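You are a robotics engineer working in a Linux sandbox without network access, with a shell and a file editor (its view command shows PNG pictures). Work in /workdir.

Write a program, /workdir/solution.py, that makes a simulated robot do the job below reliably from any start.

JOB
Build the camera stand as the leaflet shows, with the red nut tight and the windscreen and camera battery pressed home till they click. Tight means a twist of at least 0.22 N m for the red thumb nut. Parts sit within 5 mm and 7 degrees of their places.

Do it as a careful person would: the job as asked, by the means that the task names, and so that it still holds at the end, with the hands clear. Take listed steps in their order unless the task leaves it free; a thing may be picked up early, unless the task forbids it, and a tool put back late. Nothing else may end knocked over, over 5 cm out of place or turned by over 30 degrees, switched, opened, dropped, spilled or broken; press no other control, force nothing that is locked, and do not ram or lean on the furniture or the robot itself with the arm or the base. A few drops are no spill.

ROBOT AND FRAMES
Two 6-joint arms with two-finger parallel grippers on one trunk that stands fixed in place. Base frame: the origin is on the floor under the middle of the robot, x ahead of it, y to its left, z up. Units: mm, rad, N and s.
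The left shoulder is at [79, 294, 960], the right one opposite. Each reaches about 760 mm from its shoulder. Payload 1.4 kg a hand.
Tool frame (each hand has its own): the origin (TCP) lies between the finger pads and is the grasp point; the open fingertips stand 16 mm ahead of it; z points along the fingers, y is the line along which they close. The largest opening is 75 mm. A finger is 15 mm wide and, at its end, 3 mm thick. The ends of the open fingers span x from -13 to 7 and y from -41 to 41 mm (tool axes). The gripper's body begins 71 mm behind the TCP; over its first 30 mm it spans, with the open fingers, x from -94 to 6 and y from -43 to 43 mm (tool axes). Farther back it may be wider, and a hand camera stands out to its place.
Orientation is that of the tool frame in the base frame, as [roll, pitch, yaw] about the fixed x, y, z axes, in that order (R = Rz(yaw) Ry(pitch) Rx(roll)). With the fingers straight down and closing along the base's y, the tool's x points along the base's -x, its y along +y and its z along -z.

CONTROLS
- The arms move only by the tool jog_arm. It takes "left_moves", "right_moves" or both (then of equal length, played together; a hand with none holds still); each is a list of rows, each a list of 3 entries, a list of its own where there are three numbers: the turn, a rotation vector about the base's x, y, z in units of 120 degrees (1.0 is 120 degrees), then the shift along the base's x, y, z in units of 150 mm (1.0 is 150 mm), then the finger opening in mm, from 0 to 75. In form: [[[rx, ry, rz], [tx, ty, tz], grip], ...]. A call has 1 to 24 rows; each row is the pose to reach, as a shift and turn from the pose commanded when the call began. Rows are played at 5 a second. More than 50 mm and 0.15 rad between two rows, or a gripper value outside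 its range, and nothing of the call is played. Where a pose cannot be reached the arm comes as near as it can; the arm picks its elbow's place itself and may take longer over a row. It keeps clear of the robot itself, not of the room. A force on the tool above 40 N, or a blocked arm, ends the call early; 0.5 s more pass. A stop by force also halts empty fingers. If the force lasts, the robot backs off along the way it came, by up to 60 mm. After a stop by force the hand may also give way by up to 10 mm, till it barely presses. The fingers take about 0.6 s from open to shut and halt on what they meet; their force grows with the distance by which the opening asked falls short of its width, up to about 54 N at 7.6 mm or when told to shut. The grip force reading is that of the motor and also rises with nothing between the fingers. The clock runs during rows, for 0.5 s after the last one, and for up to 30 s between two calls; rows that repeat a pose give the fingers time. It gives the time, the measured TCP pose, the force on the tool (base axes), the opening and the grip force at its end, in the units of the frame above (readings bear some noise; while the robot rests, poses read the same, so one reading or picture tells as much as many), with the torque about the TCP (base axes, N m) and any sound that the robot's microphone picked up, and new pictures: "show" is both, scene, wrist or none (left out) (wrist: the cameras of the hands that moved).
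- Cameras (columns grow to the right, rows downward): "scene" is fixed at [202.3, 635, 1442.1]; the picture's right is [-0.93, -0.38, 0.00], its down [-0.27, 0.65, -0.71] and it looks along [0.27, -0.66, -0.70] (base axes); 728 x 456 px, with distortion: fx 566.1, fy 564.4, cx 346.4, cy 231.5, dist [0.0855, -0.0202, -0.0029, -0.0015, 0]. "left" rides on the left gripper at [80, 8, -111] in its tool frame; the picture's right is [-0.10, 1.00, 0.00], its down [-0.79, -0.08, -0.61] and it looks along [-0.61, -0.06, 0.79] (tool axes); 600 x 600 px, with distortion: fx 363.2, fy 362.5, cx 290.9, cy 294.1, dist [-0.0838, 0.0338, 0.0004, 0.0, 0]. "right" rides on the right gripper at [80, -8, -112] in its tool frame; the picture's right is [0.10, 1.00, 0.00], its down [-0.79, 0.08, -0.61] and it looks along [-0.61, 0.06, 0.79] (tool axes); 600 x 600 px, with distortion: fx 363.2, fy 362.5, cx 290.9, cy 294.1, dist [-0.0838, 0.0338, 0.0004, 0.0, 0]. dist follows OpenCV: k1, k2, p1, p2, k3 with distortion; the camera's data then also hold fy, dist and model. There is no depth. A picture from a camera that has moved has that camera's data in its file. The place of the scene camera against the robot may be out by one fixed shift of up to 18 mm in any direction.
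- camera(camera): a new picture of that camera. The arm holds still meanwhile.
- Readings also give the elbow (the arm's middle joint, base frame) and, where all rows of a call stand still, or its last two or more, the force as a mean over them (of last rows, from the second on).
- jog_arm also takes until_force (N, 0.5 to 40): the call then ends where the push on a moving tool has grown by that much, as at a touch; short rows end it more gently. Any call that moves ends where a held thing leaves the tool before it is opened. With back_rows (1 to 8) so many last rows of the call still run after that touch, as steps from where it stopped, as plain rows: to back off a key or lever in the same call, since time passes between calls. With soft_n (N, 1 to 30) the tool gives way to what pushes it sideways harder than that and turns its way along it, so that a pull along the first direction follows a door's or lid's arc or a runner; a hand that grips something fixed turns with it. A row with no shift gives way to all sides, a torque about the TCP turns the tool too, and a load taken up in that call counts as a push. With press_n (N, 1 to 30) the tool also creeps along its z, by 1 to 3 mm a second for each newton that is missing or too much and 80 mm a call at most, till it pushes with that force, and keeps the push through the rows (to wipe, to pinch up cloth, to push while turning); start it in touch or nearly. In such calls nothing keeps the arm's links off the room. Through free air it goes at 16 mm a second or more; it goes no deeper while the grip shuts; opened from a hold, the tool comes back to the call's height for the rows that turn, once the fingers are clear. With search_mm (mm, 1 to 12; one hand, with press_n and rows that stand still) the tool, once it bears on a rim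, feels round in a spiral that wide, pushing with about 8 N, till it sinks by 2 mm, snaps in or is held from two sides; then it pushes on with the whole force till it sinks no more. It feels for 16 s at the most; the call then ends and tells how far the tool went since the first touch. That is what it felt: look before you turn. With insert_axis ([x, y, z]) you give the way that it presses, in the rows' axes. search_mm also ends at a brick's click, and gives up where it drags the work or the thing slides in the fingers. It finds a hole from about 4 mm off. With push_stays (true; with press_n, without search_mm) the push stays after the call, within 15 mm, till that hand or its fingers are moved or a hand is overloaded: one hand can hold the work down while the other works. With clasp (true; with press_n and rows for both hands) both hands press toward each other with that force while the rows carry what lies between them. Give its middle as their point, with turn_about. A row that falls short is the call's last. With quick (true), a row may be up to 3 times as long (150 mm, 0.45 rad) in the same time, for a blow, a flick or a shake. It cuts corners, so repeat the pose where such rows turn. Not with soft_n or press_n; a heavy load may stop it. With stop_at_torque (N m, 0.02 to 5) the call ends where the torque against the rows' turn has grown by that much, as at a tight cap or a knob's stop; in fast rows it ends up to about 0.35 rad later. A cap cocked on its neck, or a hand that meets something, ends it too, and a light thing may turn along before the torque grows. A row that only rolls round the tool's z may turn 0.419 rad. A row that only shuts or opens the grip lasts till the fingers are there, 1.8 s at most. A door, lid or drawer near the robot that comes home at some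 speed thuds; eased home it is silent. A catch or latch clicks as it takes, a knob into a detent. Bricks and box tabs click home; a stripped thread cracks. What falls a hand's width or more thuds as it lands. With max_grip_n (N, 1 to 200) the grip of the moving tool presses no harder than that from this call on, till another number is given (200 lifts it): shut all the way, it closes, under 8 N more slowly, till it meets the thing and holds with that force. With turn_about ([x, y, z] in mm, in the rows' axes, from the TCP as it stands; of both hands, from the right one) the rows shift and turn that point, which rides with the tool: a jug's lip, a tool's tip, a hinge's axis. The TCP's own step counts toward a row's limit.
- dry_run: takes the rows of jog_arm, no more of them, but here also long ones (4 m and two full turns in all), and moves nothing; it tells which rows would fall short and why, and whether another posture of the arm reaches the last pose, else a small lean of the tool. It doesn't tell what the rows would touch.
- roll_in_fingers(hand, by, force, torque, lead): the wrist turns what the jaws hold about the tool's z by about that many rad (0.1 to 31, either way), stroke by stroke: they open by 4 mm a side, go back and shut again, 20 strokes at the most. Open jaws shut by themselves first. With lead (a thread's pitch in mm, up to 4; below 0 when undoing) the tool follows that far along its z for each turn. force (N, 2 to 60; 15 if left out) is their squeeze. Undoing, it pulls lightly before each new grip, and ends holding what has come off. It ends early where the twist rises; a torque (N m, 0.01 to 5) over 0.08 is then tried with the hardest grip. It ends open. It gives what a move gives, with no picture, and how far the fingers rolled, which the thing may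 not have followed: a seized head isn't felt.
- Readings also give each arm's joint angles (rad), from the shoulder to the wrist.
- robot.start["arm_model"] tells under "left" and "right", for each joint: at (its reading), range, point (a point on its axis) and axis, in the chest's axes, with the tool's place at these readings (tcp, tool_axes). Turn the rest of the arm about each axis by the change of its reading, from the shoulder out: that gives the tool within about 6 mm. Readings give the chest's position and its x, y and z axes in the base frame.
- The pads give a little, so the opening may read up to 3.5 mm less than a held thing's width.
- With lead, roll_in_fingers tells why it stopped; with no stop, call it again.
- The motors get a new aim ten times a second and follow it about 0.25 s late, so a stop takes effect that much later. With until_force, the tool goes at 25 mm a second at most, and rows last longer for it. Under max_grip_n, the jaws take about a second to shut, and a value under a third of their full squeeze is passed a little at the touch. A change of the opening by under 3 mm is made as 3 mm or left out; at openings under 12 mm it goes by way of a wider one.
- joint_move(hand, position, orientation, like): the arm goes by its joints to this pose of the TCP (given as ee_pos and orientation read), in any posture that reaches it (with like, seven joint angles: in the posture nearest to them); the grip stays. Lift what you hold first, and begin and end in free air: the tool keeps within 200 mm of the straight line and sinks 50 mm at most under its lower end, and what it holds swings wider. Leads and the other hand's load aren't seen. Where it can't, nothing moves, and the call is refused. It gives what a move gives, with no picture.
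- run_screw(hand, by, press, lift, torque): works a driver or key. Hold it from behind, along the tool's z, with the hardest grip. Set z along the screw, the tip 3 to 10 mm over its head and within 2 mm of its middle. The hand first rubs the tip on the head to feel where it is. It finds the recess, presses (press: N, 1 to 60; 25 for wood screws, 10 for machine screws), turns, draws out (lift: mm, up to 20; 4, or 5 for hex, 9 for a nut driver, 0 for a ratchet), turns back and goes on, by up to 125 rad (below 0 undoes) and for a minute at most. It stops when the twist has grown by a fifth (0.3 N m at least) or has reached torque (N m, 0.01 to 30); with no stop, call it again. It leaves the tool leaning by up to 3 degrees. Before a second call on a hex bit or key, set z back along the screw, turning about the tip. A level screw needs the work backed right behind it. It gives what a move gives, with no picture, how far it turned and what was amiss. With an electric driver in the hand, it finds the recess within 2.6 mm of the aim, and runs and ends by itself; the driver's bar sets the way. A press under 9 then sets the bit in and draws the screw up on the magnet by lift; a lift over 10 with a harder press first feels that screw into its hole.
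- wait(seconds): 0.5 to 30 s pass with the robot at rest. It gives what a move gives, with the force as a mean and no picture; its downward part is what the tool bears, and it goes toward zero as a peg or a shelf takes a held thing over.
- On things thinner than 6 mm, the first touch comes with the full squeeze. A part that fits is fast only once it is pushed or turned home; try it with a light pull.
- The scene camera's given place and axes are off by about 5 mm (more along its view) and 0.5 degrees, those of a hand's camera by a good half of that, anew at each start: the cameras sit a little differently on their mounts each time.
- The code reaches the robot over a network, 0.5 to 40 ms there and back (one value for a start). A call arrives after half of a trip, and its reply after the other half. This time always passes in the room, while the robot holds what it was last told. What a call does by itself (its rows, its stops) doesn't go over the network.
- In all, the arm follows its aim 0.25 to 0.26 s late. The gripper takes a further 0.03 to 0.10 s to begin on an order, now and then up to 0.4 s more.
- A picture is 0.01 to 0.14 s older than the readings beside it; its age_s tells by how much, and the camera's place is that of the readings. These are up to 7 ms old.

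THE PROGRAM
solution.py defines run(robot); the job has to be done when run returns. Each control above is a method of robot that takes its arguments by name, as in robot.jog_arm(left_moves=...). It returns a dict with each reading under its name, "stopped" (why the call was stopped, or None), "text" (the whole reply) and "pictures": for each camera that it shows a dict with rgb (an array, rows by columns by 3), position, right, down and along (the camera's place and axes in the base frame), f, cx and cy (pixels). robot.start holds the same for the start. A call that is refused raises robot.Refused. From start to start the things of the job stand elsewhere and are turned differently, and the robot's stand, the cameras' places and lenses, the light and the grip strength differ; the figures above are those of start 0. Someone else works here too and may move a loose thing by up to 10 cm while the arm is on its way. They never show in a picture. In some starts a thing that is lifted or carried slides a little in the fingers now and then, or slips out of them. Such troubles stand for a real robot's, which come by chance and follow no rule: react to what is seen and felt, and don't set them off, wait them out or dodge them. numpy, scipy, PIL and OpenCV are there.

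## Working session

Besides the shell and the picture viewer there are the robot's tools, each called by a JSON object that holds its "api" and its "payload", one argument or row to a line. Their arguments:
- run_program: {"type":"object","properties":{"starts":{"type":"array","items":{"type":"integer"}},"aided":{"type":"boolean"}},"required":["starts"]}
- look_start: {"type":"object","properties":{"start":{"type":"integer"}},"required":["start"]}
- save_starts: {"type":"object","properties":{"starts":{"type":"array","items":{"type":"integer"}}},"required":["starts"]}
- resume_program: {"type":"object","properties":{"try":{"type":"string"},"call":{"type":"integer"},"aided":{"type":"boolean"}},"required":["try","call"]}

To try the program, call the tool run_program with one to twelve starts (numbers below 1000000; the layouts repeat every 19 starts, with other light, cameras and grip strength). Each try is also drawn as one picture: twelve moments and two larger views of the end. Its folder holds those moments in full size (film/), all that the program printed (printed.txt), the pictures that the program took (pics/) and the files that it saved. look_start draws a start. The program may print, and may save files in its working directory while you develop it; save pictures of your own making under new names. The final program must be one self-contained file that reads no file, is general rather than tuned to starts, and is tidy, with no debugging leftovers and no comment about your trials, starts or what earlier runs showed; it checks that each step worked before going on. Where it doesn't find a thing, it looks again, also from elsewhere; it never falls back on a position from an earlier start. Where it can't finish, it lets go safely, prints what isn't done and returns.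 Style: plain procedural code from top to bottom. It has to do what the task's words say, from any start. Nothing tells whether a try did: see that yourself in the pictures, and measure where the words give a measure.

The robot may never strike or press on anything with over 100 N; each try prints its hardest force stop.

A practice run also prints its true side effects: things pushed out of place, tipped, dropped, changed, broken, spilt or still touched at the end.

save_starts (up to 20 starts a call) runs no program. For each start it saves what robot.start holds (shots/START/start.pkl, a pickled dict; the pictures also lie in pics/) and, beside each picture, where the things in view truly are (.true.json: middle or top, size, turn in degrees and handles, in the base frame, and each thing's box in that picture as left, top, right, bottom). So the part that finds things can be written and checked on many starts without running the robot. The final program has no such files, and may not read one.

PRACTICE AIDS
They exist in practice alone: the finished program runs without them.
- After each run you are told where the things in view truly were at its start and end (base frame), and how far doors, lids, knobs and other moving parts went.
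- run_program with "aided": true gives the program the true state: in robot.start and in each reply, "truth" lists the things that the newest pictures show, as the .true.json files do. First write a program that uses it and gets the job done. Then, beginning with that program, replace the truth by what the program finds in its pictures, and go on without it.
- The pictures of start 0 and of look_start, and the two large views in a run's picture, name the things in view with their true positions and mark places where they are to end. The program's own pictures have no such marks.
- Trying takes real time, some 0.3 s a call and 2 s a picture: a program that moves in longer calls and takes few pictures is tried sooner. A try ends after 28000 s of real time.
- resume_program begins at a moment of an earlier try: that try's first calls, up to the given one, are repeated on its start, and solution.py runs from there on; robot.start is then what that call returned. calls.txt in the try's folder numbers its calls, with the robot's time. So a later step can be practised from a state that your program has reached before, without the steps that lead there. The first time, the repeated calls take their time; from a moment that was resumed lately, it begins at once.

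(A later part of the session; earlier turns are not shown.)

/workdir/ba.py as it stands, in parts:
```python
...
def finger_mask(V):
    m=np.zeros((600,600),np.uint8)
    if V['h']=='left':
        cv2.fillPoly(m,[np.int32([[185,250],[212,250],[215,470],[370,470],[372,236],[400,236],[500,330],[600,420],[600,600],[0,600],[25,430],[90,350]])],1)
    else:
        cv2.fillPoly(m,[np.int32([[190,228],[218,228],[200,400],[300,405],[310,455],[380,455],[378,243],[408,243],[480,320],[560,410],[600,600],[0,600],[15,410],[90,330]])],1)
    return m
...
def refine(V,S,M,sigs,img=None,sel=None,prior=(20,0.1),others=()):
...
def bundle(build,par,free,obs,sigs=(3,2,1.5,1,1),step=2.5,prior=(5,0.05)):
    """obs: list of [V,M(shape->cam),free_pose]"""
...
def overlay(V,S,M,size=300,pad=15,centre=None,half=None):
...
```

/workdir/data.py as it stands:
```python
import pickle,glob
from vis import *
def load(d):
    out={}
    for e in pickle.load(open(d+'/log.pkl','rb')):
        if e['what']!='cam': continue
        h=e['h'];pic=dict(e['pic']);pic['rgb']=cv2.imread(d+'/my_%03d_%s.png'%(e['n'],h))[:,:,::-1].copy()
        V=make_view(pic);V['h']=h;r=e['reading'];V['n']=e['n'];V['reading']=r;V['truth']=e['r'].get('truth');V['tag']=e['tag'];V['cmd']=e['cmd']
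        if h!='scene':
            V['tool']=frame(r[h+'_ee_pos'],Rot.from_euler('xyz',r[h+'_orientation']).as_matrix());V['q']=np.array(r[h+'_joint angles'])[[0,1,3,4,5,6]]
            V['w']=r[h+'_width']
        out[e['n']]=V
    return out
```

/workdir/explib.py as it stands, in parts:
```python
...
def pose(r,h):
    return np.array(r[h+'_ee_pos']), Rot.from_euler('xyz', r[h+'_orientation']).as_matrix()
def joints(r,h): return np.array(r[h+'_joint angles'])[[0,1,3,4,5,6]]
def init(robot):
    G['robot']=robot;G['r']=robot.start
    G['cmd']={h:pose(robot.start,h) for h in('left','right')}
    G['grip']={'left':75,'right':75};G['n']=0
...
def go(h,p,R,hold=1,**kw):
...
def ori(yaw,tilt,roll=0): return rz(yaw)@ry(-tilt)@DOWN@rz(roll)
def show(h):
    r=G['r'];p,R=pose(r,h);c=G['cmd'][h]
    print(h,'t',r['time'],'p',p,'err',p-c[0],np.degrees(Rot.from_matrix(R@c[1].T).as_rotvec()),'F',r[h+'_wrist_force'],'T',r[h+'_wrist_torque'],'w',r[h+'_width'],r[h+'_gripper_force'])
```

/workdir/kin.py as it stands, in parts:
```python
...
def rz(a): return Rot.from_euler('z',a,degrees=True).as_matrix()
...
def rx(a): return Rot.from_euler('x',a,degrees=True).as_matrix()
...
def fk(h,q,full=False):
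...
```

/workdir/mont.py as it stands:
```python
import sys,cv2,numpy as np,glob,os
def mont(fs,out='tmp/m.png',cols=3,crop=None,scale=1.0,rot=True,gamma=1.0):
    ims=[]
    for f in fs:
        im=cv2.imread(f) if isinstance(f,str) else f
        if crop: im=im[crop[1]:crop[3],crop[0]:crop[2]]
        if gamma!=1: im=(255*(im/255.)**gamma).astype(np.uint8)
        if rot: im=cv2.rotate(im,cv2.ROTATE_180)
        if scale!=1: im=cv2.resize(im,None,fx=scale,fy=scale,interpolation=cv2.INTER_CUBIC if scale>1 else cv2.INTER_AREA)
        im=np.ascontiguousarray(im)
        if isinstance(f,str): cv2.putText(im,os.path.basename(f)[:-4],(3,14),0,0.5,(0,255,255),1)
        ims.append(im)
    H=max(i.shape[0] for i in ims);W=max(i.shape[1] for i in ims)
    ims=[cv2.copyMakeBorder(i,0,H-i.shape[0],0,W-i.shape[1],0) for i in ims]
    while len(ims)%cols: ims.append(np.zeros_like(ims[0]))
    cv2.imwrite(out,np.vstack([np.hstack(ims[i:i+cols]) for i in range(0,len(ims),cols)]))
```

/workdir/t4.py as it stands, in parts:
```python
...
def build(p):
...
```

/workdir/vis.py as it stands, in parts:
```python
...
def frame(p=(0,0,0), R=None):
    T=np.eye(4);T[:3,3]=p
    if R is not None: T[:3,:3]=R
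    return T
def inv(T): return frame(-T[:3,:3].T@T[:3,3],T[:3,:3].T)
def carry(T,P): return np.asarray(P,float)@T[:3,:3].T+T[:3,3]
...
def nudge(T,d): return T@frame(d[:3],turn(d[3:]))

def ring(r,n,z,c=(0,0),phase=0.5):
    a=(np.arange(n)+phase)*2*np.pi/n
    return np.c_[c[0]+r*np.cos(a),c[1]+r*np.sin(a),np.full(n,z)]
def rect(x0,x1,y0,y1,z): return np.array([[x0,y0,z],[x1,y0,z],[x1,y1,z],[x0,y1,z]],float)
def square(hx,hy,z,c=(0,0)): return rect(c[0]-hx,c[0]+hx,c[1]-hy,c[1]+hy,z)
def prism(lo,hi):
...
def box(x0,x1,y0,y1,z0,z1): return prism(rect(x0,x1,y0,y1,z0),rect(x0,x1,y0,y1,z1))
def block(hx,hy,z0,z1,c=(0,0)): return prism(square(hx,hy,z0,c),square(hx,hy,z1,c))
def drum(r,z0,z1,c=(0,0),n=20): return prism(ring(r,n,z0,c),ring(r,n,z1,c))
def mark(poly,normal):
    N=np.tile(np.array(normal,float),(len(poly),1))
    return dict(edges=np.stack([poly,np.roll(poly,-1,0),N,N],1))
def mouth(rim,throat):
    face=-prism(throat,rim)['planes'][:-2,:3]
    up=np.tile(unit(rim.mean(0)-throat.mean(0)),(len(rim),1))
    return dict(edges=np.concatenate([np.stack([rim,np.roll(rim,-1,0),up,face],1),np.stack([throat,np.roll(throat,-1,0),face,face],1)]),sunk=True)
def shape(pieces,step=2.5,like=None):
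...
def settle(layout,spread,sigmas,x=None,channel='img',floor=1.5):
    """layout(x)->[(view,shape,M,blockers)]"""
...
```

View /workdir/tmp/m.png

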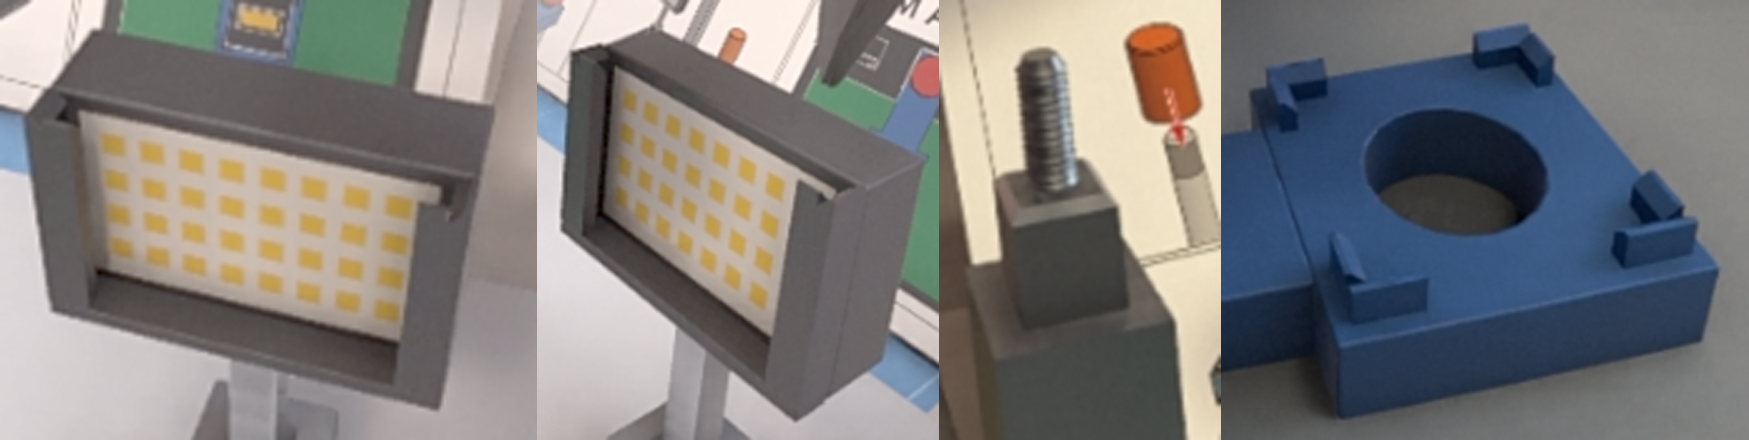

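```bash
cd /workdir; cat > models0.py <<'EOF'
from vis import *
UP=(0,0,1)
def sqmouth(hx,hy,z,c=(0,0),ch=2.1): return mouth(square(hx,hy,z,c),square(hx-ch,hy-ch,z-ch,c))
L_,P_,M_=(62.3,76.1),(62.3,0),(62.3,-76.2)
KITP=[block(85,105,0,7),mark(rect(-78.2,34.7,-92.4,92.4,7),UP),box(-160,180,-310,310,-5,0),
 block(8.8,8.8,7,33.3,L_),sqmouth(6.2,6.2,33.3,L_),block(16.8,16.8,7,43.3,P_),sqmouth(12.3,12.3,43.3,P_),
 drum(12.95,7,33.4,M_),mouth(ring(10.2,20,33.4,M_),ring(8.1,20,31.3,M_)),
 block(17.8,17.8,0,25.5,(105,175)),block(11.9,11.9,0,25.6,(105,-180)),drum(13.9,0,25,(120,-270)),block(7.9,31.9,0,15.8,(30,-255)),
 block(19,19,0,22.6,(-90,-165)),mark(square(14,14,22.6,(-90,-165)),UP),block(9.5,16.5,0,10,(-90,-250))]
KIT=shape(KITP,2.5)
EOF
cat > t7.py <<'EOF'
from ba import *
from models0 import *
def poses(D,K,ns):
    out={};E={}
    for n in ns:
        V=D[n];V['mask']=finger_mask(V);h=V['h'];t=V['tool'][:3,3]
        if h in E: C=frame(t+E[h][0],E[h][1])@frame(-t)@V['T'];M=inv(C)@K;M,sc=refine(V,KIT,M,(10,8,6,4,3,2,1.5,1),prior=(5,.03))
        else:
            M,sc=refine(V,KIT,inv(V['T'])@K,(25,20,15,10,6,4,2,1.5),np.clip(V['green'],0,0.25)*200,KIT['piece']==1,prior=(10,0.1))
            M,sc=refine(V,KIT,M,(6,4,3,2,1.5,1));e=K@inv(M)@inv(V['T']);E[h]=(carry(e,t)-t,e[:3,:3])
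        out[n]=M;print(n,round(sc,2),end='; ')
    return out
D5=load('runs/005_start5');K5=frame([498,-50,745]);P5=poses(D5,K5,[57,31,33,35,37,39,41,43,45,47,49,51,53,55])
D4=load('runs/004_start12');K4=frame([398,50,745]);P4=pickle.load(open('tmp/p004c.pkl','rb'))[0]
Q=poses(D4,K4,[5,29,31,35,39,41,43]);P4.update(Q)
for V in D4.values(): V['mask']=finger_mask(V)
def fitpart(build,par,free,D,P,ns,T0,step=1.5,sigs=(5,4,3,2,1.5,1,1),viewfree=(0.7,.002)):
    """part pose shared; per-view small freedom"""
    par=dict(par);T=T0
    S=shape(build(par),step)
    r=settle(lambda x:[(D[n],S,P[n]@nudge(T,x),()) for n in ns],[3,3,3,.05,.05,.05],sigs);T=nudge(T,r['x'])
    obs=[[D[n],P[n]@T,True] for n in ns]
    for sg in ((3,2,1.5,1),(1,1,.7,.7)): S=bundle(build,par,free,obs,sg,step,prior=(0.3,.002))
    print('pose',T[:3,3],Rot.from_matrix(T[:3,:3]).as_euler('xyz',degrees=True))
    return S,obs
G=lambda p:type('',(),p)
ims=[]
def lamp(p):
    g=G(p)
    out=[block(g.s,g.s,0,g.z0),box(g.xf,g.xb,-g.hy,g.hy,g.z0,104),box(g.xr,g.xf,-g.hy,g.hy,g.z0,g.zl),mark(np.array([[g.xf,-g.ly,g.l0],[g.xf,g.ly,g.l0],[g.xf,g.ly,g.l1],[g.xf,-g.ly,g.l1]]),(-1,0,0))]
    for s in(1,-1): out+=[box(g.xr,g.xf,s*g.wy,s*g.hy,g.zl,g.zr),box(g.xr,g.xl,s*g.py,s*g.wy,g.zl,g.zr)]
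    return out
p=dict(s=4,z0=62,xf=-7,xb=7,hy=31,xr=-16,zl=65,ly=27,l0=66,l1=102,wy=28,zr=103,xl=-13,py=23.5)
S,obs=fitpart(lamp,p,list(p),D5,P5,[31,33,35,37,39,41],frame([108,-180,0]))
ims+=[overlay(o[0],S,o[1],300,centre=np.array([0,0,75.]),half=45) for o in (obs[2],obs[3])]
def cam(p):
    g=G(p)
    return [block(g.h,g.hy,g.z0,58),drum(g.r,0,g.z0),mouth(square(g.sx,g.sy,58),square(g.sx-g.ch,g.sy-g.ch,58-g.ch)),mark(np.array([[-g.h,-g.ly,g.l0],[-g.h,g.ly,g.l0],[-g.h,g.ly,g.l1],[-g.h,-g.ly,g.l1]]),(-1,0,0))]
p=dict(h=20,hy=20,z0=22,r=12,sx=7.5,sy=14.5,ch=2,ly=16,l0=28,l1=52)
S,obs=fitpart(cam,p,list(p),D4,P4,[7,50,78,82,84,86,88],frame([247-398,-61,0],rz(-137+90)));ims+=[overlay(o[0],S,o[1],300) for o in (obs[-1],obs[0])]
S,obs=fitpart(cam,p,list(p),D5,P5,[43,45,47,49,57],frame([441-498,-161,1],rz(-26+90)));ims+=[overlay(o[0],S,o[1],300) for o in (obs[3],)]
def arm(p):
    g=G(p);c=(g.cx,0)
    out=[box(g.cx+g.H,g.x1,-g.w,g.w,0,g.t),block(g.H,g.H,0,g.t,c),mark(square(g.q,g.q,g.t),UP),mark(ring(g.r,24,g.t,c),UP)]
    for a in(1,-1):
        for b in(1,-1): out+=[box(g.cx+a*g.ci,g.cx+a*g.co,b*g.cl,b*g.co,g.t,21),box(g.cx+a*g.cl,g.cx+a*g.ci,b*g.ci,b*g.co,g.t,21)]
    return out
p=dict(cx=-78,H=26,x1=18,w=18,t=14,q=6.5,r=13.5,ci=20.5,co=24,cl=13)
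S,obs=fitpart(arm,p,list(p),D4,P4,[3,5,23,25,29,31,33,35,37,45,54],frame([0,285,0],rz(9+90))@frame([43,0,0]));ims+=[overlay(o[0],S,o[1],300) for o in (obs[7],obs[5])]
def nut(p):
    g=G(p)
    return [drum(17,g.z0,g.z1,n=10),prism(ring(17,10,g.z1),ring(g.rt,10,22)),drum(g.r,0,g.z0,n=16)]
p=dict(z0=6,z1=20.5,rt=15.5,r=9)
for y in (0,18):
    S,obs=fitpart(nut,p,list(p),D4,P4,[23,25,27,52,88],frame([279-398,152,0],rz(75+y)));ims+=[overlay(o[0],S,o[1],300) for o in (obs[1],)]
def post(p):
    g=G(p)
    return [block(10,10,0,g.z1),block(g.q,g.q,g.z1,g.z2),drum(g.r,g.z2,188,n=12)]
p=dict(z1=158,q=6,z2=172,r=3)
S,obs=fitpart(post,p,list(p),D4,P4,[37,45,39,41,43],frame([105,175,0]));ims+=[overlay(o[0],S,o[1],300,centre=np.array([0,0,170.]),half=25) for o in (obs[0],obs[4])]
def wind(p):
    g=G(p)
    return [drum(g.r,0,g.h,n=24),mark(ring(g.a,24,0),(0,0,-1))]
p=dict(r=15,h=38,a=9.5)
S,obs=fitpart(wind,p,list(p),D4,P4,[74,76,78,80,84,86],frame([226-398,-121,12],rz(-137)@rx(98))@frame([0,0,-19]));ims+=[overlay(o[0],S,o[1],300) for o in (obs[0],)]
mont(ims,cols=6,rot=False)
EOF
python3 t7.py
```

```text
57 0.82; 31 0.84; 33 0.82; 35 0.32; 37 0.74; 39 0.49; 41 0.73; 43 0.76; 45 0.72; 47 0.64; 49 0.73; 51 0.69; 53 0.3; 55 0.68; 5 0.84; 29 0.57; 31 0.91; 35 0.82; 39 0.91; 41 0.91; 43 0; rms 0.8131630970779072 2681.07841210226 {'s': 3.99, 'z0': 64.79, 'xf': -5.87, 'xb': 7.84, 'hy': 30.5, 'xr': -15.51, 'zl': 65.23, 'ly': 27.54, 'l0': 66.49, 'l1': 103.25, 'wy': 30.57, 'zr': 105.32, 'xl': -12.1, 'py': 23.72}
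rms 0.5276900361832384 2638.035481742755 {'s': 3.96, 'z0': 64.66, 'xf': -5.34, 'xb': 8.88, 'hy': 30.61, 'xr': -14.57, 'zl': 64.86, 'ly': 27.84, 'l0': 66.63, 'l1': 103.86, 'wy': 30.62, 'zr': 105.16, 'xl': -11.12, 'py': 23.82}
pose [ 111.082 -179.028    0.836] [ 0.572 -0.863  0.438]
rms 0.8312976323326564 1739.2051610934784 {'h': 19.9, 'hy': 19.81, 'z0': 22.9, 'r': 10.61, 'sx': 6.91, 'sy': 13.47, 'ch': 0.8, 'ly': 18.58, 'l0': 27.58, 'l1': 53.64}
rms 0.5978084965199701 1616.2250348231905 {'h': 19.84, 'hy': 19.73, 'z0': 22.7, 'r': 10.61, 'sx': 7.02, 'sy': 13.66, 'ch': 0.99, 'ly': 18.36, 'l0': 26.56, 'l1': 55.09}
pose [-151.575  -60.654   -0.994] [ -0.207  -0.092 -45.244]
rms 0.6725316417509694 1501.8766973614318 {'h': 19.85, 'hy': 19.81, 'z0': 22.17, 'r': 11.07, 'sx': 6.78, 'sy': 14.02, 'ch': 1.09, 'ly': 16.29, 'l0': 30.27, 'l1': 54.14}
rms 0.49202822461212536 1475.9432095815569 {'h': 19.92, 'hy': 19.82, 'z0': 22.0, 'r': 11.1, 'sx': 7.35, 'sy': 14.38, 'ch': 1.49, 'ly': 16.31, 'l0': 30.1, 'l1': 53.96}
pose [ -58.464 -161.289    0.911] [ 2.536  1.427 63.338]
rms 0.6553267402548115 4792.176655080009 {'cx': -79.55, 'H': 25.82, 'x1': 16.11, 'w': 15.75, 't': 14.58, 'q': 5.96, 'r': 13.37, 'ci': 20.81, 'co': 23.17, 'cl': 13.44}
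rms 0.4423118373739921 4778.671811538455 {'cx': -79.91, 'H': 25.8, 'x1': 15.71, 'w': 15.76, 't': 14.64, 'q': 6.06, 'r': 13.35, 'ci': 20.42, 'co': 23.16, 'cl': 13.54}
pose [ -7.183 328.378   0.776] [ 0.322 -0.569 99.29 ]
rms 0.6781966464539468 766.6672283796553 {'z0': 8.18, 'z1': 20.74, 'rt': 16.36, 'r': 9.04}
rms 0.5343456515956049 727.403274376328 {'z0': 7.8, 'z1': 20.54, 'rt': 16.32, 'r': 9.32}
pose [-119.445  153.123   -0.669] [-0.033 -0.209 74.864]
rms 0.8815935031705104 704.2915864085129 {'z0': 8.49, 'z1': 21.16, 'rt': 16.6, 'r': 9.03}
rms 0.7115432070622518 681.1406077972264 {'z0': 8.7, 'z1': 21.63, 'rt': 16.78, 'r': 8.82}
pose [-119.587  153.148   -0.717] [ 0.438 -0.739 92.775]
rms 0.7900671968938896 1072.6692597380782 {'z1': 159.18, 'q': 6.01, 'z2': 170.9, 'r': 2.34}
rms 0.5288797208125026 1051.4683610437623 {'z1': 159.62, 'q': 5.97, 'z2': 171.1, 'r': 2.36}
pose [103.569 175.674   0.005] [ 0.215  0.401 -1.594]
rms 0.46612100894961295 792.3276080140616 {'r': 14.98, 'h': 37.53, 'a': 10.37}
rms 0.3445006491270805 788.3490305964939 {'r': 14.98, 'h': 37.43, 'a': 10.39}
pose [-159.458 -135.249   14.909] [  98.876   -0.492 -138.347]
```

View /workdir/tmp/m.png

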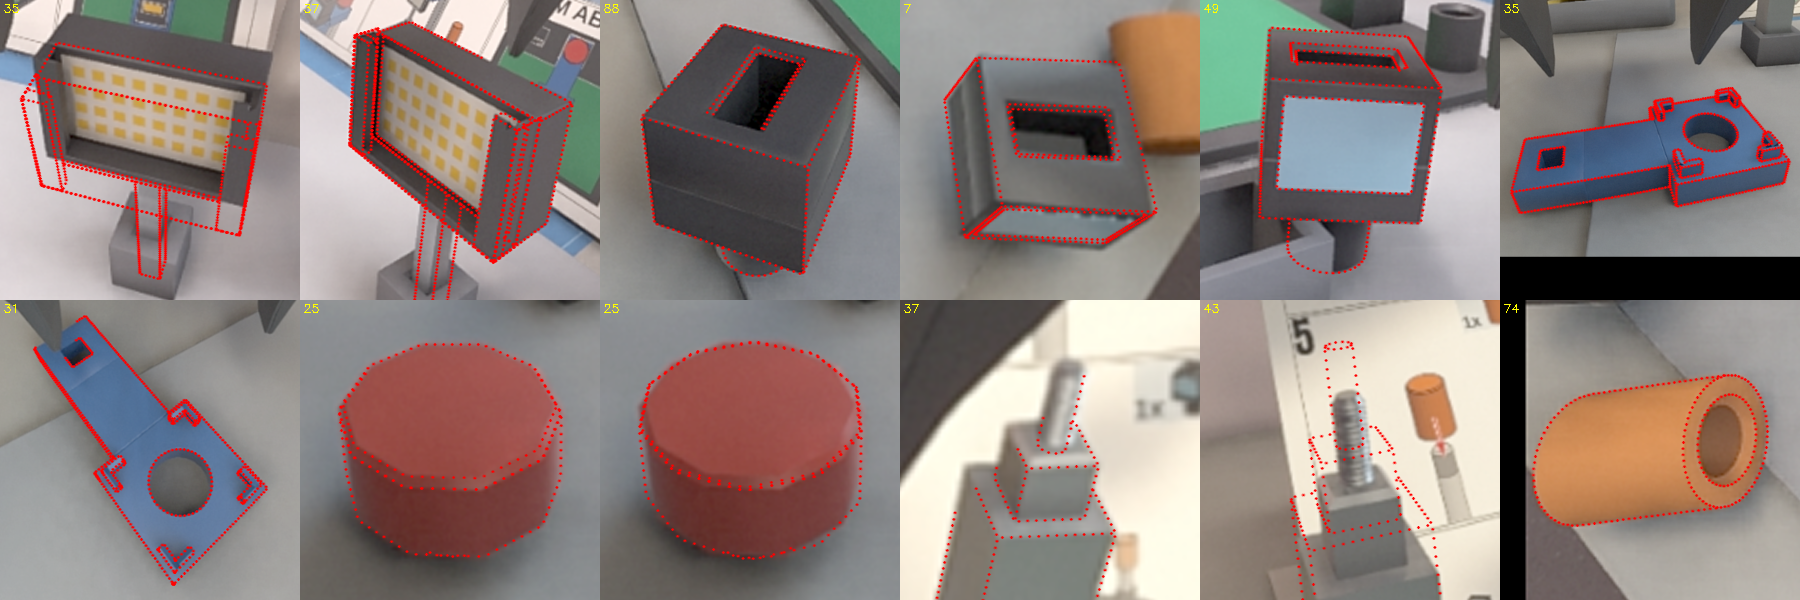

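```bash
cd /workdir
mkdir -p src; cat > src/a_geometry.py <<'EOF'
"""Builds the camera stand of the leaflet with two arms and their hand cameras.

All planning is done in the kit frame: its origin lies on the kit board under the middle of the
stand plate, x points to the sockets and z up. Poses are 4 x 4 matrices, lengths are in mm.
"""
from types import SimpleNamespace

import cv2
import numpy as np
from scipy.spatial.transform import Rotation

HANDS = ("left", "right")
OTHER = {"left": "right", "right": "left"}
SIDE = {"left": 1, "right": -1}
X, Y, Z = np.eye(3)


class Trouble(Exception):
    """A step did not go as it should."""


# ---------------------------------------------------------------- poses

def frame(p=(0, 0, 0), R=None):
    T = np.eye(4)
    T[:3, 3] = p
    if R is not None:
        T[:3, :3] = R
    return T


def inv(T):
    return np.linalg.inv(T)


def carry(T, points):
    return np.asarray(points, float) @ T[:3, :3].T + T[:3, 3]


def turn(rotvec):
    return cv2.Rodrigues(np.asarray(rotvec, float))[0]


def rotvec(T):
    return Rotation.from_matrix(T[:3, :3]).as_rotvec()


def spin(axis, degrees):
    return frame(R=turn(np.radians(degrees) * np.asarray(axis, float)))


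def unit(v):
    return v / np.maximum(np.linalg.norm(v, axis=-1, keepdims=True), 1e-12)


def nudge(T, step):
    """T after a shift and a turn along its own axes."""
    return T @ frame(step[:3], turn(step[3:6]))


def gap(A, B):
    """The step that nudges A to B."""
    D = inv(A) @ B
    return np.r_[D[:3, 3], rotvec(D)]


def shove(T, step):
    """T after a shift and a turn about its origin along the outer axes."""
    return frame(T[:3, 3] + step[:3], turn(step[3:6]) @ T[:3, :3])


def apart(A, B):
    """The step that shoves A to B."""
    return np.r_[B[:3, 3] - A[:3, 3], rotvec(B[:3, :3] @ A[:3, :3].T)]


def raised(T, height):
    return frame(height * Z) @ T


def size(step):
    """Length in mm and angle in degrees of a step."""
    return np.linalg.norm(step[:3]), np.degrees(np.linalg.norm(step[3:6]))


# ---------------------------------------------------------------- shapes made of convex pieces

def ring(radius, sides, z, at=(0, 0)):
    a = (np.arange(sides) + 0.5) * 2 * np.pi / sides
    return np.c_[at[0] + radius * np.cos(a), at[1] + radius * np.sin(a), np.full(sides, z)]


def rect(x0, x1, y0, y1, z):
    return np.array([[x0, y0, z], [x1, y0, z], [x1, y1, z], [x0, y1, z]], float)


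def square(hx, hy, z, at=(0, 0)):
    return rect(at[0] - hx, at[0] + hx, at[1] - hy, at[1] + hy, z)


def upright(x, hy, z0, z1):
    return np.array([[x, -hy, z0], [x, hy, z0], [x, hy, z1], [x, -hy, z1]], float)


def prism(low, high):
    """A convex solid between two outlines. An edge is its two ends and its two faces' normals."""
    low2, high2, n = np.roll(low, -1, 0), np.roll(high, -1, 0), len(low)
    caps = [np.cross(o[1] - o[0], o[2] - o[0]) for o in (low, high)]
    normals = unit(np.vstack([np.cross(high2 - low, high - low2)] + caps))
    on = np.vstack([(low + low2 + high + high2) / 4, low[0], high[0]])
    normals *= np.sign(((on - (low.mean(0) + high.mean(0)) / 2) * normals).sum(1))[:, None]
    walls = normals[:-2]
    edges = np.concatenate([np.stack([low, low2, walls, np.tile(normals[-2], (n, 1))], 1),
                            np.stack([high, high2, walls, np.tile(normals[-1], (n, 1))], 1),
                            np.stack([low, high, walls, np.roll(walls, 1, 0)], 1)])
    return dict(edges=edges, planes=np.c_[normals, (on * normals).sum(1)], low=low, high=high)


def box(x0, x1, y0, y1, z0, z1):
    return prism(rect(x0, x1, y0, y1, z0), rect(x0, x1, y0, y1, z1))


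def block(hx, hy, z0, z1, at=(0, 0)):
    return prism(square(hx, hy, z0, at), square(hx, hy, z1, at))


def drum(radius, z0, z1, at=(0, 0), sides=20):
    return prism(ring(radius, sides, z0, at), ring(radius, sides, z1, at))


def mark(outline, normal):
    """An outline drawn on a face."""
    normals = np.tile(np.asarray(normal, float), (len(outline), 1))
    return dict(edges=np.stack([outline, np.roll(outline, -1, 0), normals, normals], 1))


def mouth(rim, throat):
    """The two outlines of a chamfered hole."""
    slope = -prism(throat, rim)["planes"][:-2, :3]
    out = np.tile(unit(rim.mean(0) - throat.mean(0)), (len(rim), 1))
    return dict(edges=np.concatenate([np.stack([rim, np.roll(rim, -1, 0), out, slope], 1),
                                      np.stack([throat, np.roll(throat, -1, 0), slope, slope], 1)]))


def solid(pieces):
    """The pieces' bounding planes, for tests of distance and sight."""
    pieces = [p for p in pieces if "planes" in p]
    corners = np.vstack([np.vstack([p["low"], p["high"]]) for p in pieces])
    middle = (corners.min(0) + corners.max(0)) / 2
    return SimpleNamespace(planes=np.vstack([p["planes"] for p in pieces]), corners=corners, middle=middle,
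                           first=np.cumsum([0] + [len(p["planes"]) for p in pieces[:-1]]),
                           radius=np.linalg.norm(corners - middle, axis=1).max())


def distance(S, points):
    """How far the points lie outside a solid (below 0 inside; a little short near corners)."""
    return np.maximum.reduceat(S.planes[:, :3] @ points.T - S.planes[:, 3:], S.first).min(0)


def skin(pieces, step):
    """Points spread over the pieces' surfaces."""
    points = []
    for p in (p for p in pieces if "planes" in p):
        low, high = p["low"], p["high"]
        count = np.ceil(np.linalg.norm(np.roll(low, -1, 0) - low, axis=1) / step).astype(int)
        loops = [np.vstack([np.linspace(a, b, k, endpoint=False) for a, b, k in zip(o, np.roll(o, -1, 0), count)])
                 for o in (low, high)]
        points += list(np.linspace(*loops, int(np.linalg.norm(high[0] - low[0]) / step) + 2))
        for loop in loops:
            points += list(np.linspace(loop.mean(0), loop, int(np.linalg.norm(loop[0] - loop.mean(0)) / step) + 1,
                                       endpoint=False))
    points = np.vstack(points)
    return points[np.unique(np.round(points / (0.6 * step)), axis=0, return_index=True)[1]]


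def shape(pieces, step=1.5):
    """A solid with points along the edges that a camera can see."""
    S = solid(pieces)
    edges = np.concatenate([p["edges"] for p in pieces])
    piece = np.concatenate([np.full(len(p["edges"]), i) for i, p in enumerate(pieces)])
    drawn = np.array(["planes" not in p for p in pieces])[piece]
    steps = np.array([p.get("step", step) for p in pieces])[piece]
    count = np.maximum(1, np.round(np.linalg.norm(edges[:, 1] - edges[:, 0], axis=1) / steps)).astype(int)
    i = np.repeat(np.arange(len(edges)), count)
    along = edges[i, 1] - edges[i, 0]
    P = edges[i, 0] + np.concatenate([(np.arange(c) + 0.5) / c for c in count])[:, None] * along
    across = np.cross(unit(along), edges[i, 2])
    filled = sum((distance(S, P + 0.2 * (np.cos(a) * edges[i, 2] + np.sin(a) * across)) < 0).astype(int)
                 for a in (np.arange(16) + 0.5) * np.pi / 8)
    keep = drawn[i] | ((filled != 8) & (filled < 16))
    i = i[keep]
    S.P, S.tangent, S.N1, S.N2 = P[keep], unit(along[keep]), edges[i, 2], edges[i, 3]
    S.drawn, S.piece, S.inner = drawn[i], piece[i], drawn[i] | (filled[keep] > 8)
    S.sharp = S.drawn | ((S.N1 * S.N2).sum(1) < 0.75)
    S.pieces = pieces
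    return S


def hidden(S, points, eye, grow):
    """Which points the solid, grown by so much, hides from the eye."""
    normals, offsets = S.planes[:, :3], S.planes[:, 3:] + grow
    a = normals @ points.T - offsets
    b = normals @ eye[:, None] - offsets - a
    t = -a / np.where(np.abs(b) < 1e-9, 1e-9, b)
    enter = np.maximum.reduceat(np.where(b < 0, t, 0), S.first)
    leave = np.minimum.reduceat(np.where(b >= 0, t, 1), S.first)
    return (np.maximum(enter, 0) < np.minimum(leave, 1)).any(0)
EOF
cat > src/c_arm.py <<'EOF'


# ---------------------------------------------------------------- the arms' kinematics

LOWEST = np.array([-2.583, -1.535, 0.035, -1.535, 0.035, -2.059])
HIGHEST = np.array([3.019, 2.059, 3.054, 1.535, 3.106, 2.059])
UPPER_ARM, FOREARM, FOREARM_BEND, WRIST_LINK = 264.0, 252.24, 0.24017, 73.9
WRIST_IN_TOOL = np.array([-44.0, 0, -166.35])


def forward(hand, q):
    """Tool poses in the base frame for rows of joint angles, and the places of the arm's joints."""
    q, side = np.atleast_2d(q), SIDE[hand]
    heading = -side * q[:, 0]
    out = np.c_[np.cos(heading), np.sin(heading), 0 * heading]
    left = np.cross(Z, out)
    pitch = np.cumsum(q[:, 1:4], 1) - [0, FOREARM_BEND, 0]
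    links = np.sin(pitch).T[:, :, None] * out + np.cos(pitch).T[:, :, None] * Z
    shoulder = np.array([60, 300 * side, 960]) + 20 * out
    elbow = shoulder + UPPER_ARM * links[0]
    bend = elbow + FOREARM * links[1]
    wrist = bend + WRIST_LINK * links[2]
    axis = np.cross(left, links[2])
    z = np.sin(q[:, 4:5]) * links[2] - side * np.cos(q[:, 4:5]) * left
    x = np.cos(q[:, 5:6]) * axis - side * np.sin(q[:, 5:6]) * np.cross(z, axis)
    T = np.tile(np.eye(4), (len(q), 1, 1))
    T[:, :3, :3] = np.stack([x, np.cross(z, x), z], 2)
    T[:, :3, 3] = wrist - T[:, :3, :3] @ WRIST_IN_TOOL
    return T, np.stack([shoulder, elbow, bend, wrist], 1)


def backward(hand, T):
    """Joint angles for a stack of tool poses in the base frame; out of reach, the elbow's is below 0."""
    T, side = np.reshape(T, (-1, 4, 4)), SIDE[hand]
    x, z = T[:, :3, 0], T[:, :3, 2]
    wrist = T[:, :3, 3] + T[:, :3, :3] @ WRIST_IN_TOOL - [60, 300 * side, 960]
    heading = np.arctan2(wrist[:, 1], wrist[:, 0])
    out = np.c_[np.cos(heading), np.sin(heading), 0 * heading]
    left = np.cross(Z, out)
    last = np.arctan2((z * out).sum(1), z[:, 2]) % (2 * np.pi)
    ahead = (wrist * out).sum(1) - 20 - WRIST_LINK * np.sin(last)
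    above = wrist[:, 2] - WRIST_LINK * np.cos(last)
    cosine = (ahead ** 2 + above ** 2 - UPPER_ARM ** 2 - FOREARM ** 2) / (2 * UPPER_ARM * FOREARM)
    knee = np.arccos(np.clip(cosine, -1, 1))
    lift = np.arctan2(ahead, above) - np.arctan2(FOREARM * np.sin(knee), UPPER_ARM + FOREARM * np.cos(knee))
    axis = np.cos(last)[:, None] * out - np.sin(last)[:, None] * Z
    return np.c_[-side * heading, lift, np.where(cosine < 1, knee + FOREARM_BEND, 1 - cosine),
                 last - lift - knee - FOREARM_BEND, np.arccos(np.clip(-side * (z * left).sum(1), -1, 1)),
                 np.arctan2(-side * (x * np.cross(z, axis)).sum(1), (x * axis).sum(1))]


def leeway(q):
    """How far (rad) each posture is from the ends of the joints' ranges and from a stretched elbow."""
    room = np.minimum(q - LOWEST, HIGHEST - q)
    room[:, 2] = np.minimum(room[:, 2], (q[:, 2] - FOREARM_BEND - 0.25) / 3)
    room[:, 4] -= 0.25
    return room.min(1)
EOF
python3 - <<'EOF'
exec(open('/workdir/src/a_geometry.py').read()+open('/workdir/src/c_arm.py').read())
import sys;sys.path.insert(0,'/workdir');import kin
rng=np.random.default_rng(0)
for h in HANDS:
    q=np.array([0,.6,1.3,.6,1.57,0])+rng.uniform(-.8,.8,(200,6))
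    T,J=forward(h,q);e=max(np.abs(frame(*kin.fk(h,a))-t).max() for a,t in zip(q,T));print(h,e,np.abs(backward(h,T)-q).max())
EOF
cat > e3.py <<'EOF'
def run(robot):
    init(robot)
    rng=np.random.default_rng(1)
    go('left',[300,400,980],ori(0,0));go('right',[350,-350,980],ori(0,0))
    h='right'
    def rel(steps,**kw):
        rows=[[list(map(float,s[3:]/np.radians(120))),list(map(float,s[:3]/150)),G['grip'][h]] for s in steps]
        G['r']=r=robot.jog_arm(**{h+'_moves':rows},**kw);return r
    def err(p,R):
        a,B=pose(G['r'],h);return np.r_[p-a,Rot.from_matrix(R@B.T).as_rotvec()]
    fmt=lambda e:'(%.1f %.1f %.1f|%.2f)'%(*e[:3],np.degrees(np.linalg.norm(e[3:])))
    for mode in ('plain','plain','plain','dither','dither','dither','dither2','dither2','dither2'):
        p=np.array([510,-60,880.])+rng.uniform(-30,30,3);R=ori(rng.uniform(0,30),rng.uniform(35,55))
        G['cmd'][h]=pose(G['r'],h);go(h,p-[60,60,-40],R);go(h,p,R,hold=2);s=mode+fmt(err(p,R))
        for k in range(5):
            e=err(p,R)
            if mode=='plain': rel([e]*3)
            elif mode=='dither': rel([e+np.r_[a*np.array([1,1,1.]),0,0,0] for a in (4,4,-3,-3,2,2,-1,-1,0,0)])
            else: rel([e+np.r_[0,0,a,0,0,0] for a in (8,8,6,4,2,0,0)])
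            s+=fmt(err(p,R))
        print(s)
        s='  down:'
        for k in range(4):
            rel([np.r_[0,0,-a,0,0,0] for a in (2,4,5,5)]);p[2]-=5;s+=fmt(err(p,R))+str(G['r'][h+'_wrist_force'])
        print(s)
        robot.wait(seconds=2);G['r']=robot.wait(seconds=.5);print('  rest',fmt(err(p,R)))
    # stiffness on the green plate, start 1: plate 448,0
    G['grip'][h]=0;G['cmd'][h]=pose(G['r'],h)
    R=ori(30,30);p=np.array([450,-30,790.]);go(h,p,R,hold=3);show(h)
    r=rel([np.r_[0,0,-a,0,0,0] for a in np.arange(1,21)*2.],until_force=6);print(r['text'][:900]);p=pose(r,h)[0]
    for k in range(7):
        r=rel([np.r_[0,0,-2,0,0,0]]*4);print('push',2*k+2,fmt(err(p,R)),r[h+'_wrist_force'],r['stopped'])
    r=rel([np.r_[0,0,a,0,0,0] for a in (10,20,34,34,34)]);print('back 20 above',fmt(err(p,R)),r[h+'_wrist_force'])
    r=rel([np.r_[0,0,-16,0,0,0]]*3)
    r=rel([np.zeros(6)]*15,press_n=15,insert_axis=[0,0,-1]);print(fmt(err(p,R)),r[h+'_wrist_force'],r['stopped'],[l for l in r['text'].split('\n') if not l.startswith(('left_','right_','chest'))])
    r=rel([np.zeros(6)]*4);print('after',fmt(err(p,R)),r[h+'_wrist_force'])
    r=rel([np.r_[0,0,a,0,0,0] for a in (10,20,20,20)]);print('up 20',fmt(err(p,R)),r[h+'_wrist_force'])
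    print(r.keys())
EOF
cat kin.py explib.py e3.py > solution.py
```

```text
left 0.00025660513824732334 3.9968028886505635e-15
right 0.0002566037577480529 5.88418203051333e-15
```

{"api": "run_program", "payload": {
  "starts": [1]
}}

```text
start 1: the program ran to its end; ended at 222 s after 133 calls; force stops 0; side effects: none; picture: runs/006_start1/film.png
truly, at the start (base frame, mm): silver post middle [553.0, 175.0, 839.0], turned -90.0 degrees; blue camera arm middle [508.0, 363.0, 753.0], turned -172.0 degrees; black camera middle [395.0, -182.0, 775.0], turned -6.0 degrees; small lamp middle [587.0, -120.0, 757.0], turned 35.0 degrees; white diffuser middle [478.0, -255.0, 770.0], turned -90.0 degrees; silver microphone middle [568.0, -270.0, 789.0], turned -90.0 degrees; red thumb nut middle [304.0, 15.0, 756.0], turned 109.0 degrees; yellow camera battery middle [455.0, -325.0, 748.0], turned -77.0 degrees; orange windscreen middle [314.0, -86.0, 759.0], turned -120.0 degrees; stand plate middle [448.0, 0.0, 767.0], turned -90.0 degrees; grey kit board middle [458.0, 0.0, 755.0], turned -90.0 degrees
truly, at the end (base frame, mm): silver post middle [553.0, 175.0, 839.0], turned -90.0 degrees; blue camera arm middle [508.0, 363.0, 753.0], turned -172.0 degrees; black camera middle [395.0, -181.0, 775.0], turned -4.0 degrees; small lamp middle [587.0, -120.0, 757.0], turned 35.0 degrees; white diffuser middle [478.0, -255.0, 770.0], turned -90.0 degrees; silver microphone middle [568.0, -270.0, 789.0], turned -90.0 degrees; red thumb nut middle [304.0, 15.0, 756.0], turned 109.0 degrees; yellow camera battery middle [455.0, -325.0, 748.0], turned -77.0 degrees; orange windscreen middle [314.0, -86.0, 759.0], turned -120.0 degrees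; stand plate middle [448.0, 0.0, 767.0], turned -90.0 degrees; grey kit board middle [458.0, 0.0, 755.0], turned -90.0 degrees; stand leaflet middle [738.0, 0.0, 873.0], turned -90.0 degrees
-1.1, -0.4, 2.4]
  rest (0.4 -1.4 0.0|0.23)
dither2(-0.8 1.5 1.0|0.41)(0.8 -0.9 -1.3|0.13)(-0.2 -0.0 0.4|0.08)(-0.6 -0.0 -0.0|0.08)(0.7 0.4 0.5|0.12)(-0.3 -0.2 -0.1|0.08)
  down:(-0.3 -0.9 -0.2|0.08)[-0.1, 0.1, 2.7](0.1 -0.8 -1.0|0.12)[0.5, 0.4, 1.8](-0.8 -0.4 -0.7|0.09)[-1.8, -0.6, 2.6](-0.5 -0.7 -0.1|0.08)[-0.3, -0.2, 2.4]
  rest (-0.3 -0.6 0.2|0.08)
right t 200.2 p [451.6 -30.  792.1] err [1.608 0.005 2.108] [ 0.319 -0.504 -0.957] F [-3.8, -2.3, 1.4] T [0.0, -0.02, -0.04] w 0.0 38.9
time: 203.7
left_ee_pos: [298.9, 399.5, 980.8]
left_orientation: [3.142, 0.002, -3.138]
left_wrist_force: [-1.0, 0.4, -0.1]
left_wrist_torque: [-0.02, -0.01, 0.01]
left_width: 74.9
left_gripper_force: 0.1
left_joint angles: [-0.339, 0.103, 0.0, 1.712, 1.323, 1.571, -0.335]
left_elbow: [104.9, 315.9, 1222.9]
right_ee_pos: [451.0, -30.8, 766.5]
right_orientation: [-3.138, 0.529, -2.636]
right_wrist_force: [-0.4, -0.4, 1.4]
right_wrist_torque: [0.05, 0.0, 0.03]
right_width: 0.0
right_gripper_force: 39.0
right_joint angles: [0.614, 0.735, 0.0, 1.763, 0.12, 1.628, 0.093]
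right_elbow: [220.9, -186.0, 1156.0]
right joints allow a turn about the tool's z of: [1.92, -2.094]
chest position: [0.1, -0.0, 959.9]
chest axes: [[1.0, 0.0, 0.0001], [0.0, 1.0, 0.0], [-0.0001, 0.0, 1.0]]
stopped in row 15 (right hand): the force on the tool changed by as much as was asked; the commanded pose now lies on th
push 2 (-0.3 -1.0 0.2|0.90) [-3.7, -2.9, 2.3] None
push 4 (0.0 -1.0 0.8|0.88) [-5.5, -3.9, 8.7] None
push 6 (-0.4 -0.7 1.2|0.88) [-3.9, -2.1, 10.2] None
push 8 (-0.3 -0.9 1.8|0.82) [-6.1, -3.2, 15.5] None
push 10 (-0.1 -0.9 2.3|0.82) [-7.4, -5.7, 20.0] None
push 12 (-0.2 -1.3 2.6|0.77) [-11.9, -8.1, 24.7] None
push 14 (-0.1 -1.0 3.3|0.79) [-8.8, -5.8, 28.1] None
back 20 above (0.3 -0.9 -17.7|0.77) [-0.4, 1.4, -2.4]
(0.4 0.3 1.9|0.88) [-5.9, -4.8, 17.3] None ['time: 219.3', "right joints allow a turn about the tool's z of: [1.92, -2.094]"]
after (0.4 0.3 1.9|0.88) [-7.0, -4.9, 17.7]
up 20 (1.6 -0.6 -8.7|0.67) [0.1, 0.0, -2.4]
dict_keys(['stopped', 'text', 'time', 'left_ee_pos', 'left_orientation', 'left_wrist_force', 'left_mean force', 'left_wrist_torque', 'left_width', 'left_gripper_force', 'left_joint angles', 'left_elbow', 'right_ee_pos', 'right_orientation', 'right_wrist_force', 'right_mean force', 'right_wrist_torque', 'right_width', 'right_gripper_force', 'right_joint angles', 'right_elbow', "right joints allow a turn about the tool's z of", 'chest position', 'chest axes', 'pictures'])
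```

```bash
cd /workdir; head -27 runs/006*/printed.txt | cut -c1-260
```

```text
plain(0.3 3.3 -1.7|1.12)(-0.9 -1.1 -0.1|0.31)(-0.4 -0.2 0.7|0.25)(-0.6 -0.8 -0.6|0.15)(1.7 0.9 2.3|0.46)(0.1 -0.3 0.5|0.15)
  down:(0.0 -0.7 -1.4|0.24)[-3.0, -1.4, 2.1](0.5 0.0 -1.7|0.24)[0.4, -0.8, 2.6](0.5 -0.8 -1.0|0.16)[-3.1, -1.7, 0.8](0.2 -0.8 -0.5|0.16)[-6.3, -3.4, 0.9]
  rest (0.0 -0.9 -0.7|0.16)
plain(2.0 0.9 0.5|0.28)(-2.2 -1.6 -0.3|0.46)(-0.2 -0.8 0.4|0.05)(-0.5 -0.3 0.1|0.14)(0.4 0.5 1.2|0.29)(0.4 0.7 -1.0|0.21)
  down:(0.5 2.0 -3.2|0.26)[-0.3, 0.3, 1.3](1.0 1.3 -3.0|0.15)[-0.4, 0.2, 2.4](0.3 1.6 -3.3|0.15)[0.2, 0.6, 3.4](0.8 0.8 -4.2|0.15)[-1.1, -0.3, 1.9]
  rest (0.9 0.9 -3.9|0.11)
plain(-0.2 1.6 4.0|0.44)(-1.4 -1.2 -0.5|0.31)(0.9 0.2 1.1|0.22)(-1.3 -0.1 -1.5|0.31)(1.3 0.1 0.8|0.18)(-1.5 -0.5 -1.6|0.31)
  down:(-0.2 -0.1 -3.1|0.20)[0.4, -0.1, 1.9](0.5 0.5 -2.1|0.25)[-2.0, -0.2, 1.6](-0.3 0.1 -3.3|0.20)[-0.3, -0.4, 2.6](0.3 -0.4 -2.8|0.14)[0.6, -0.7, 1.8]
  rest (0.4 -0.4 -2.5|0.14)
dither(1.5 -1.2 0.1|0.51)(-0.8 1.1 2.0|0.15)(-0.3 0.0 0.1|0.10)(0.2 0.3 0.9|0.23)(-0.6 -0.2 -2.2|0.23)(0.4 -0.1 2.5|0.23)
  down:(0.5 0.3 -0.8|0.19)[1.0, 1.7, 1.7](0.5 1.0 0.2|0.19)[-3.2, -1.2, 1.8](0.0 0.9 -1.2|0.33)[-2.0, -0.8, 1.0](-0.1 0.7 -2.0|0.28)[-0.1, 0.8, 1.9]
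  rest (0.0 0.8 -1.7|0.28)
dither(1.5 0.7 2.9|0.64)(-1.2 -1.5 -0.4|0.14)(-1.0 0.9 -0.4|0.21)(1.6 -0.5 1.9|0.16)(0.2 -0.3 -1.5|0.04)(0.0 0.1 -0.4|0.26)
  down:(-0.5 0.3 -1.2|0.27)[0.4, 0.4, 2.5](-0.3 -0.3 -0.6|0.21)[-3.2, -1.5, 0.9](-0.7 -0.7 -1.6|0.37)[0.2, -1.1, 1.7](-1.4 -0.4 -1.7|0.27)[-0.4, 0.3, 1.6]
  rest (-1.3 -0.4 -1.4|0.27)
dither(1.2 2.0 1.4|0.50)(-2.0 -1.3 -0.5|0.36)(-0.0 -1.0 -0.9|0.44)(1.3 0.5 0.6|0.34)(0.8 1.2 1.6|0.18)(-1.2 -1.0 -1.7|0.13)
  down:(-1.5 -0.6 -3.8|0.09)[0.5, -0.7, 2.9](-1.8 -0.6 -3.0|0.09)[0.0, 0.5, 2.3](-1.5 -1.0 -1.9|0.14)[-1.7, -2.2, 3.4](-1.8 -0.7 -2.7|0.09)[-0.5, 0.4, 2.0]
  rest (-1.6 -0.6 -2.4|0.12)
dither2(2.9 -0.6 -0.2|0.47)(-2.3 -0.4 -1.2|0.24)(0.3 1.0 1.3|0.24)(-0.0 -0.4 -1.2|0.10)(-0.4 -1.0 0.5|0.06)(-0.2 1.4 0.2|0.32)
  down:(0.1 1.5 0.4|0.22)[-1.3, -0.8, 1.5](-0.1 1.3 0.4|0.20)[1.0, 0.6, 2.1](-0.3 1.8 0.6|0.35)[-0.6, 0.2, 3.3](-0.2 1.1 1.0|0.32)[0.8, 0.0, 2.4]
  rest (-0.1 1.2 1.3|0.31)
dither2(1.2 0.2 1.2|0.55)(-0.9 -0.2 -2.4|0.34)(-0.7 0.5 -0.5|0.32)(0.4 0.3 0.1|0.24)(0.0 0.2 0.3|0.14)(0.1 -0.9 -0.8|0.23)
  down:(0.1 -0.3 -0.6|0.13)[-2.1, 0.3, 1.1](0.1 -0.8 -0.2|0.22)[0.2, 0.1, 2.0](-0.4 -0.9 -0.1|0.23)[0.1, 0.5, 1.9](0.2 -1.5 -0.3|0.23)[-1.1, -0.4, 2.4]
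  rest (0.4 -1.4 0.0|0.23)
dither2(-0.8 1.5 1.0|0.41)(0.8 -0.9 -1.3|0.13)(-0.2 -0.0 0.4|0.08)(-0.6 -0.0 -0.0|0.08)(0.7 0.4 0.5|0.12)(-0.3 -0.2 -0.1|0.08)
  down:(-0.3 -0.9 -0.2|0.08)[-0.1, 0.1, 2.7](0.1 -0.8 -1.0|0.12)[0.5, 0.4, 1.8](-0.8 -0.4 -0.7|0.09)[-1.8, -0.6, 2.6](-0.5 -0.7 -0.1|0.08)[-0.3, -0.2, 2.4]
  rest (-0.3 -0.6 0.2|0.08)
```

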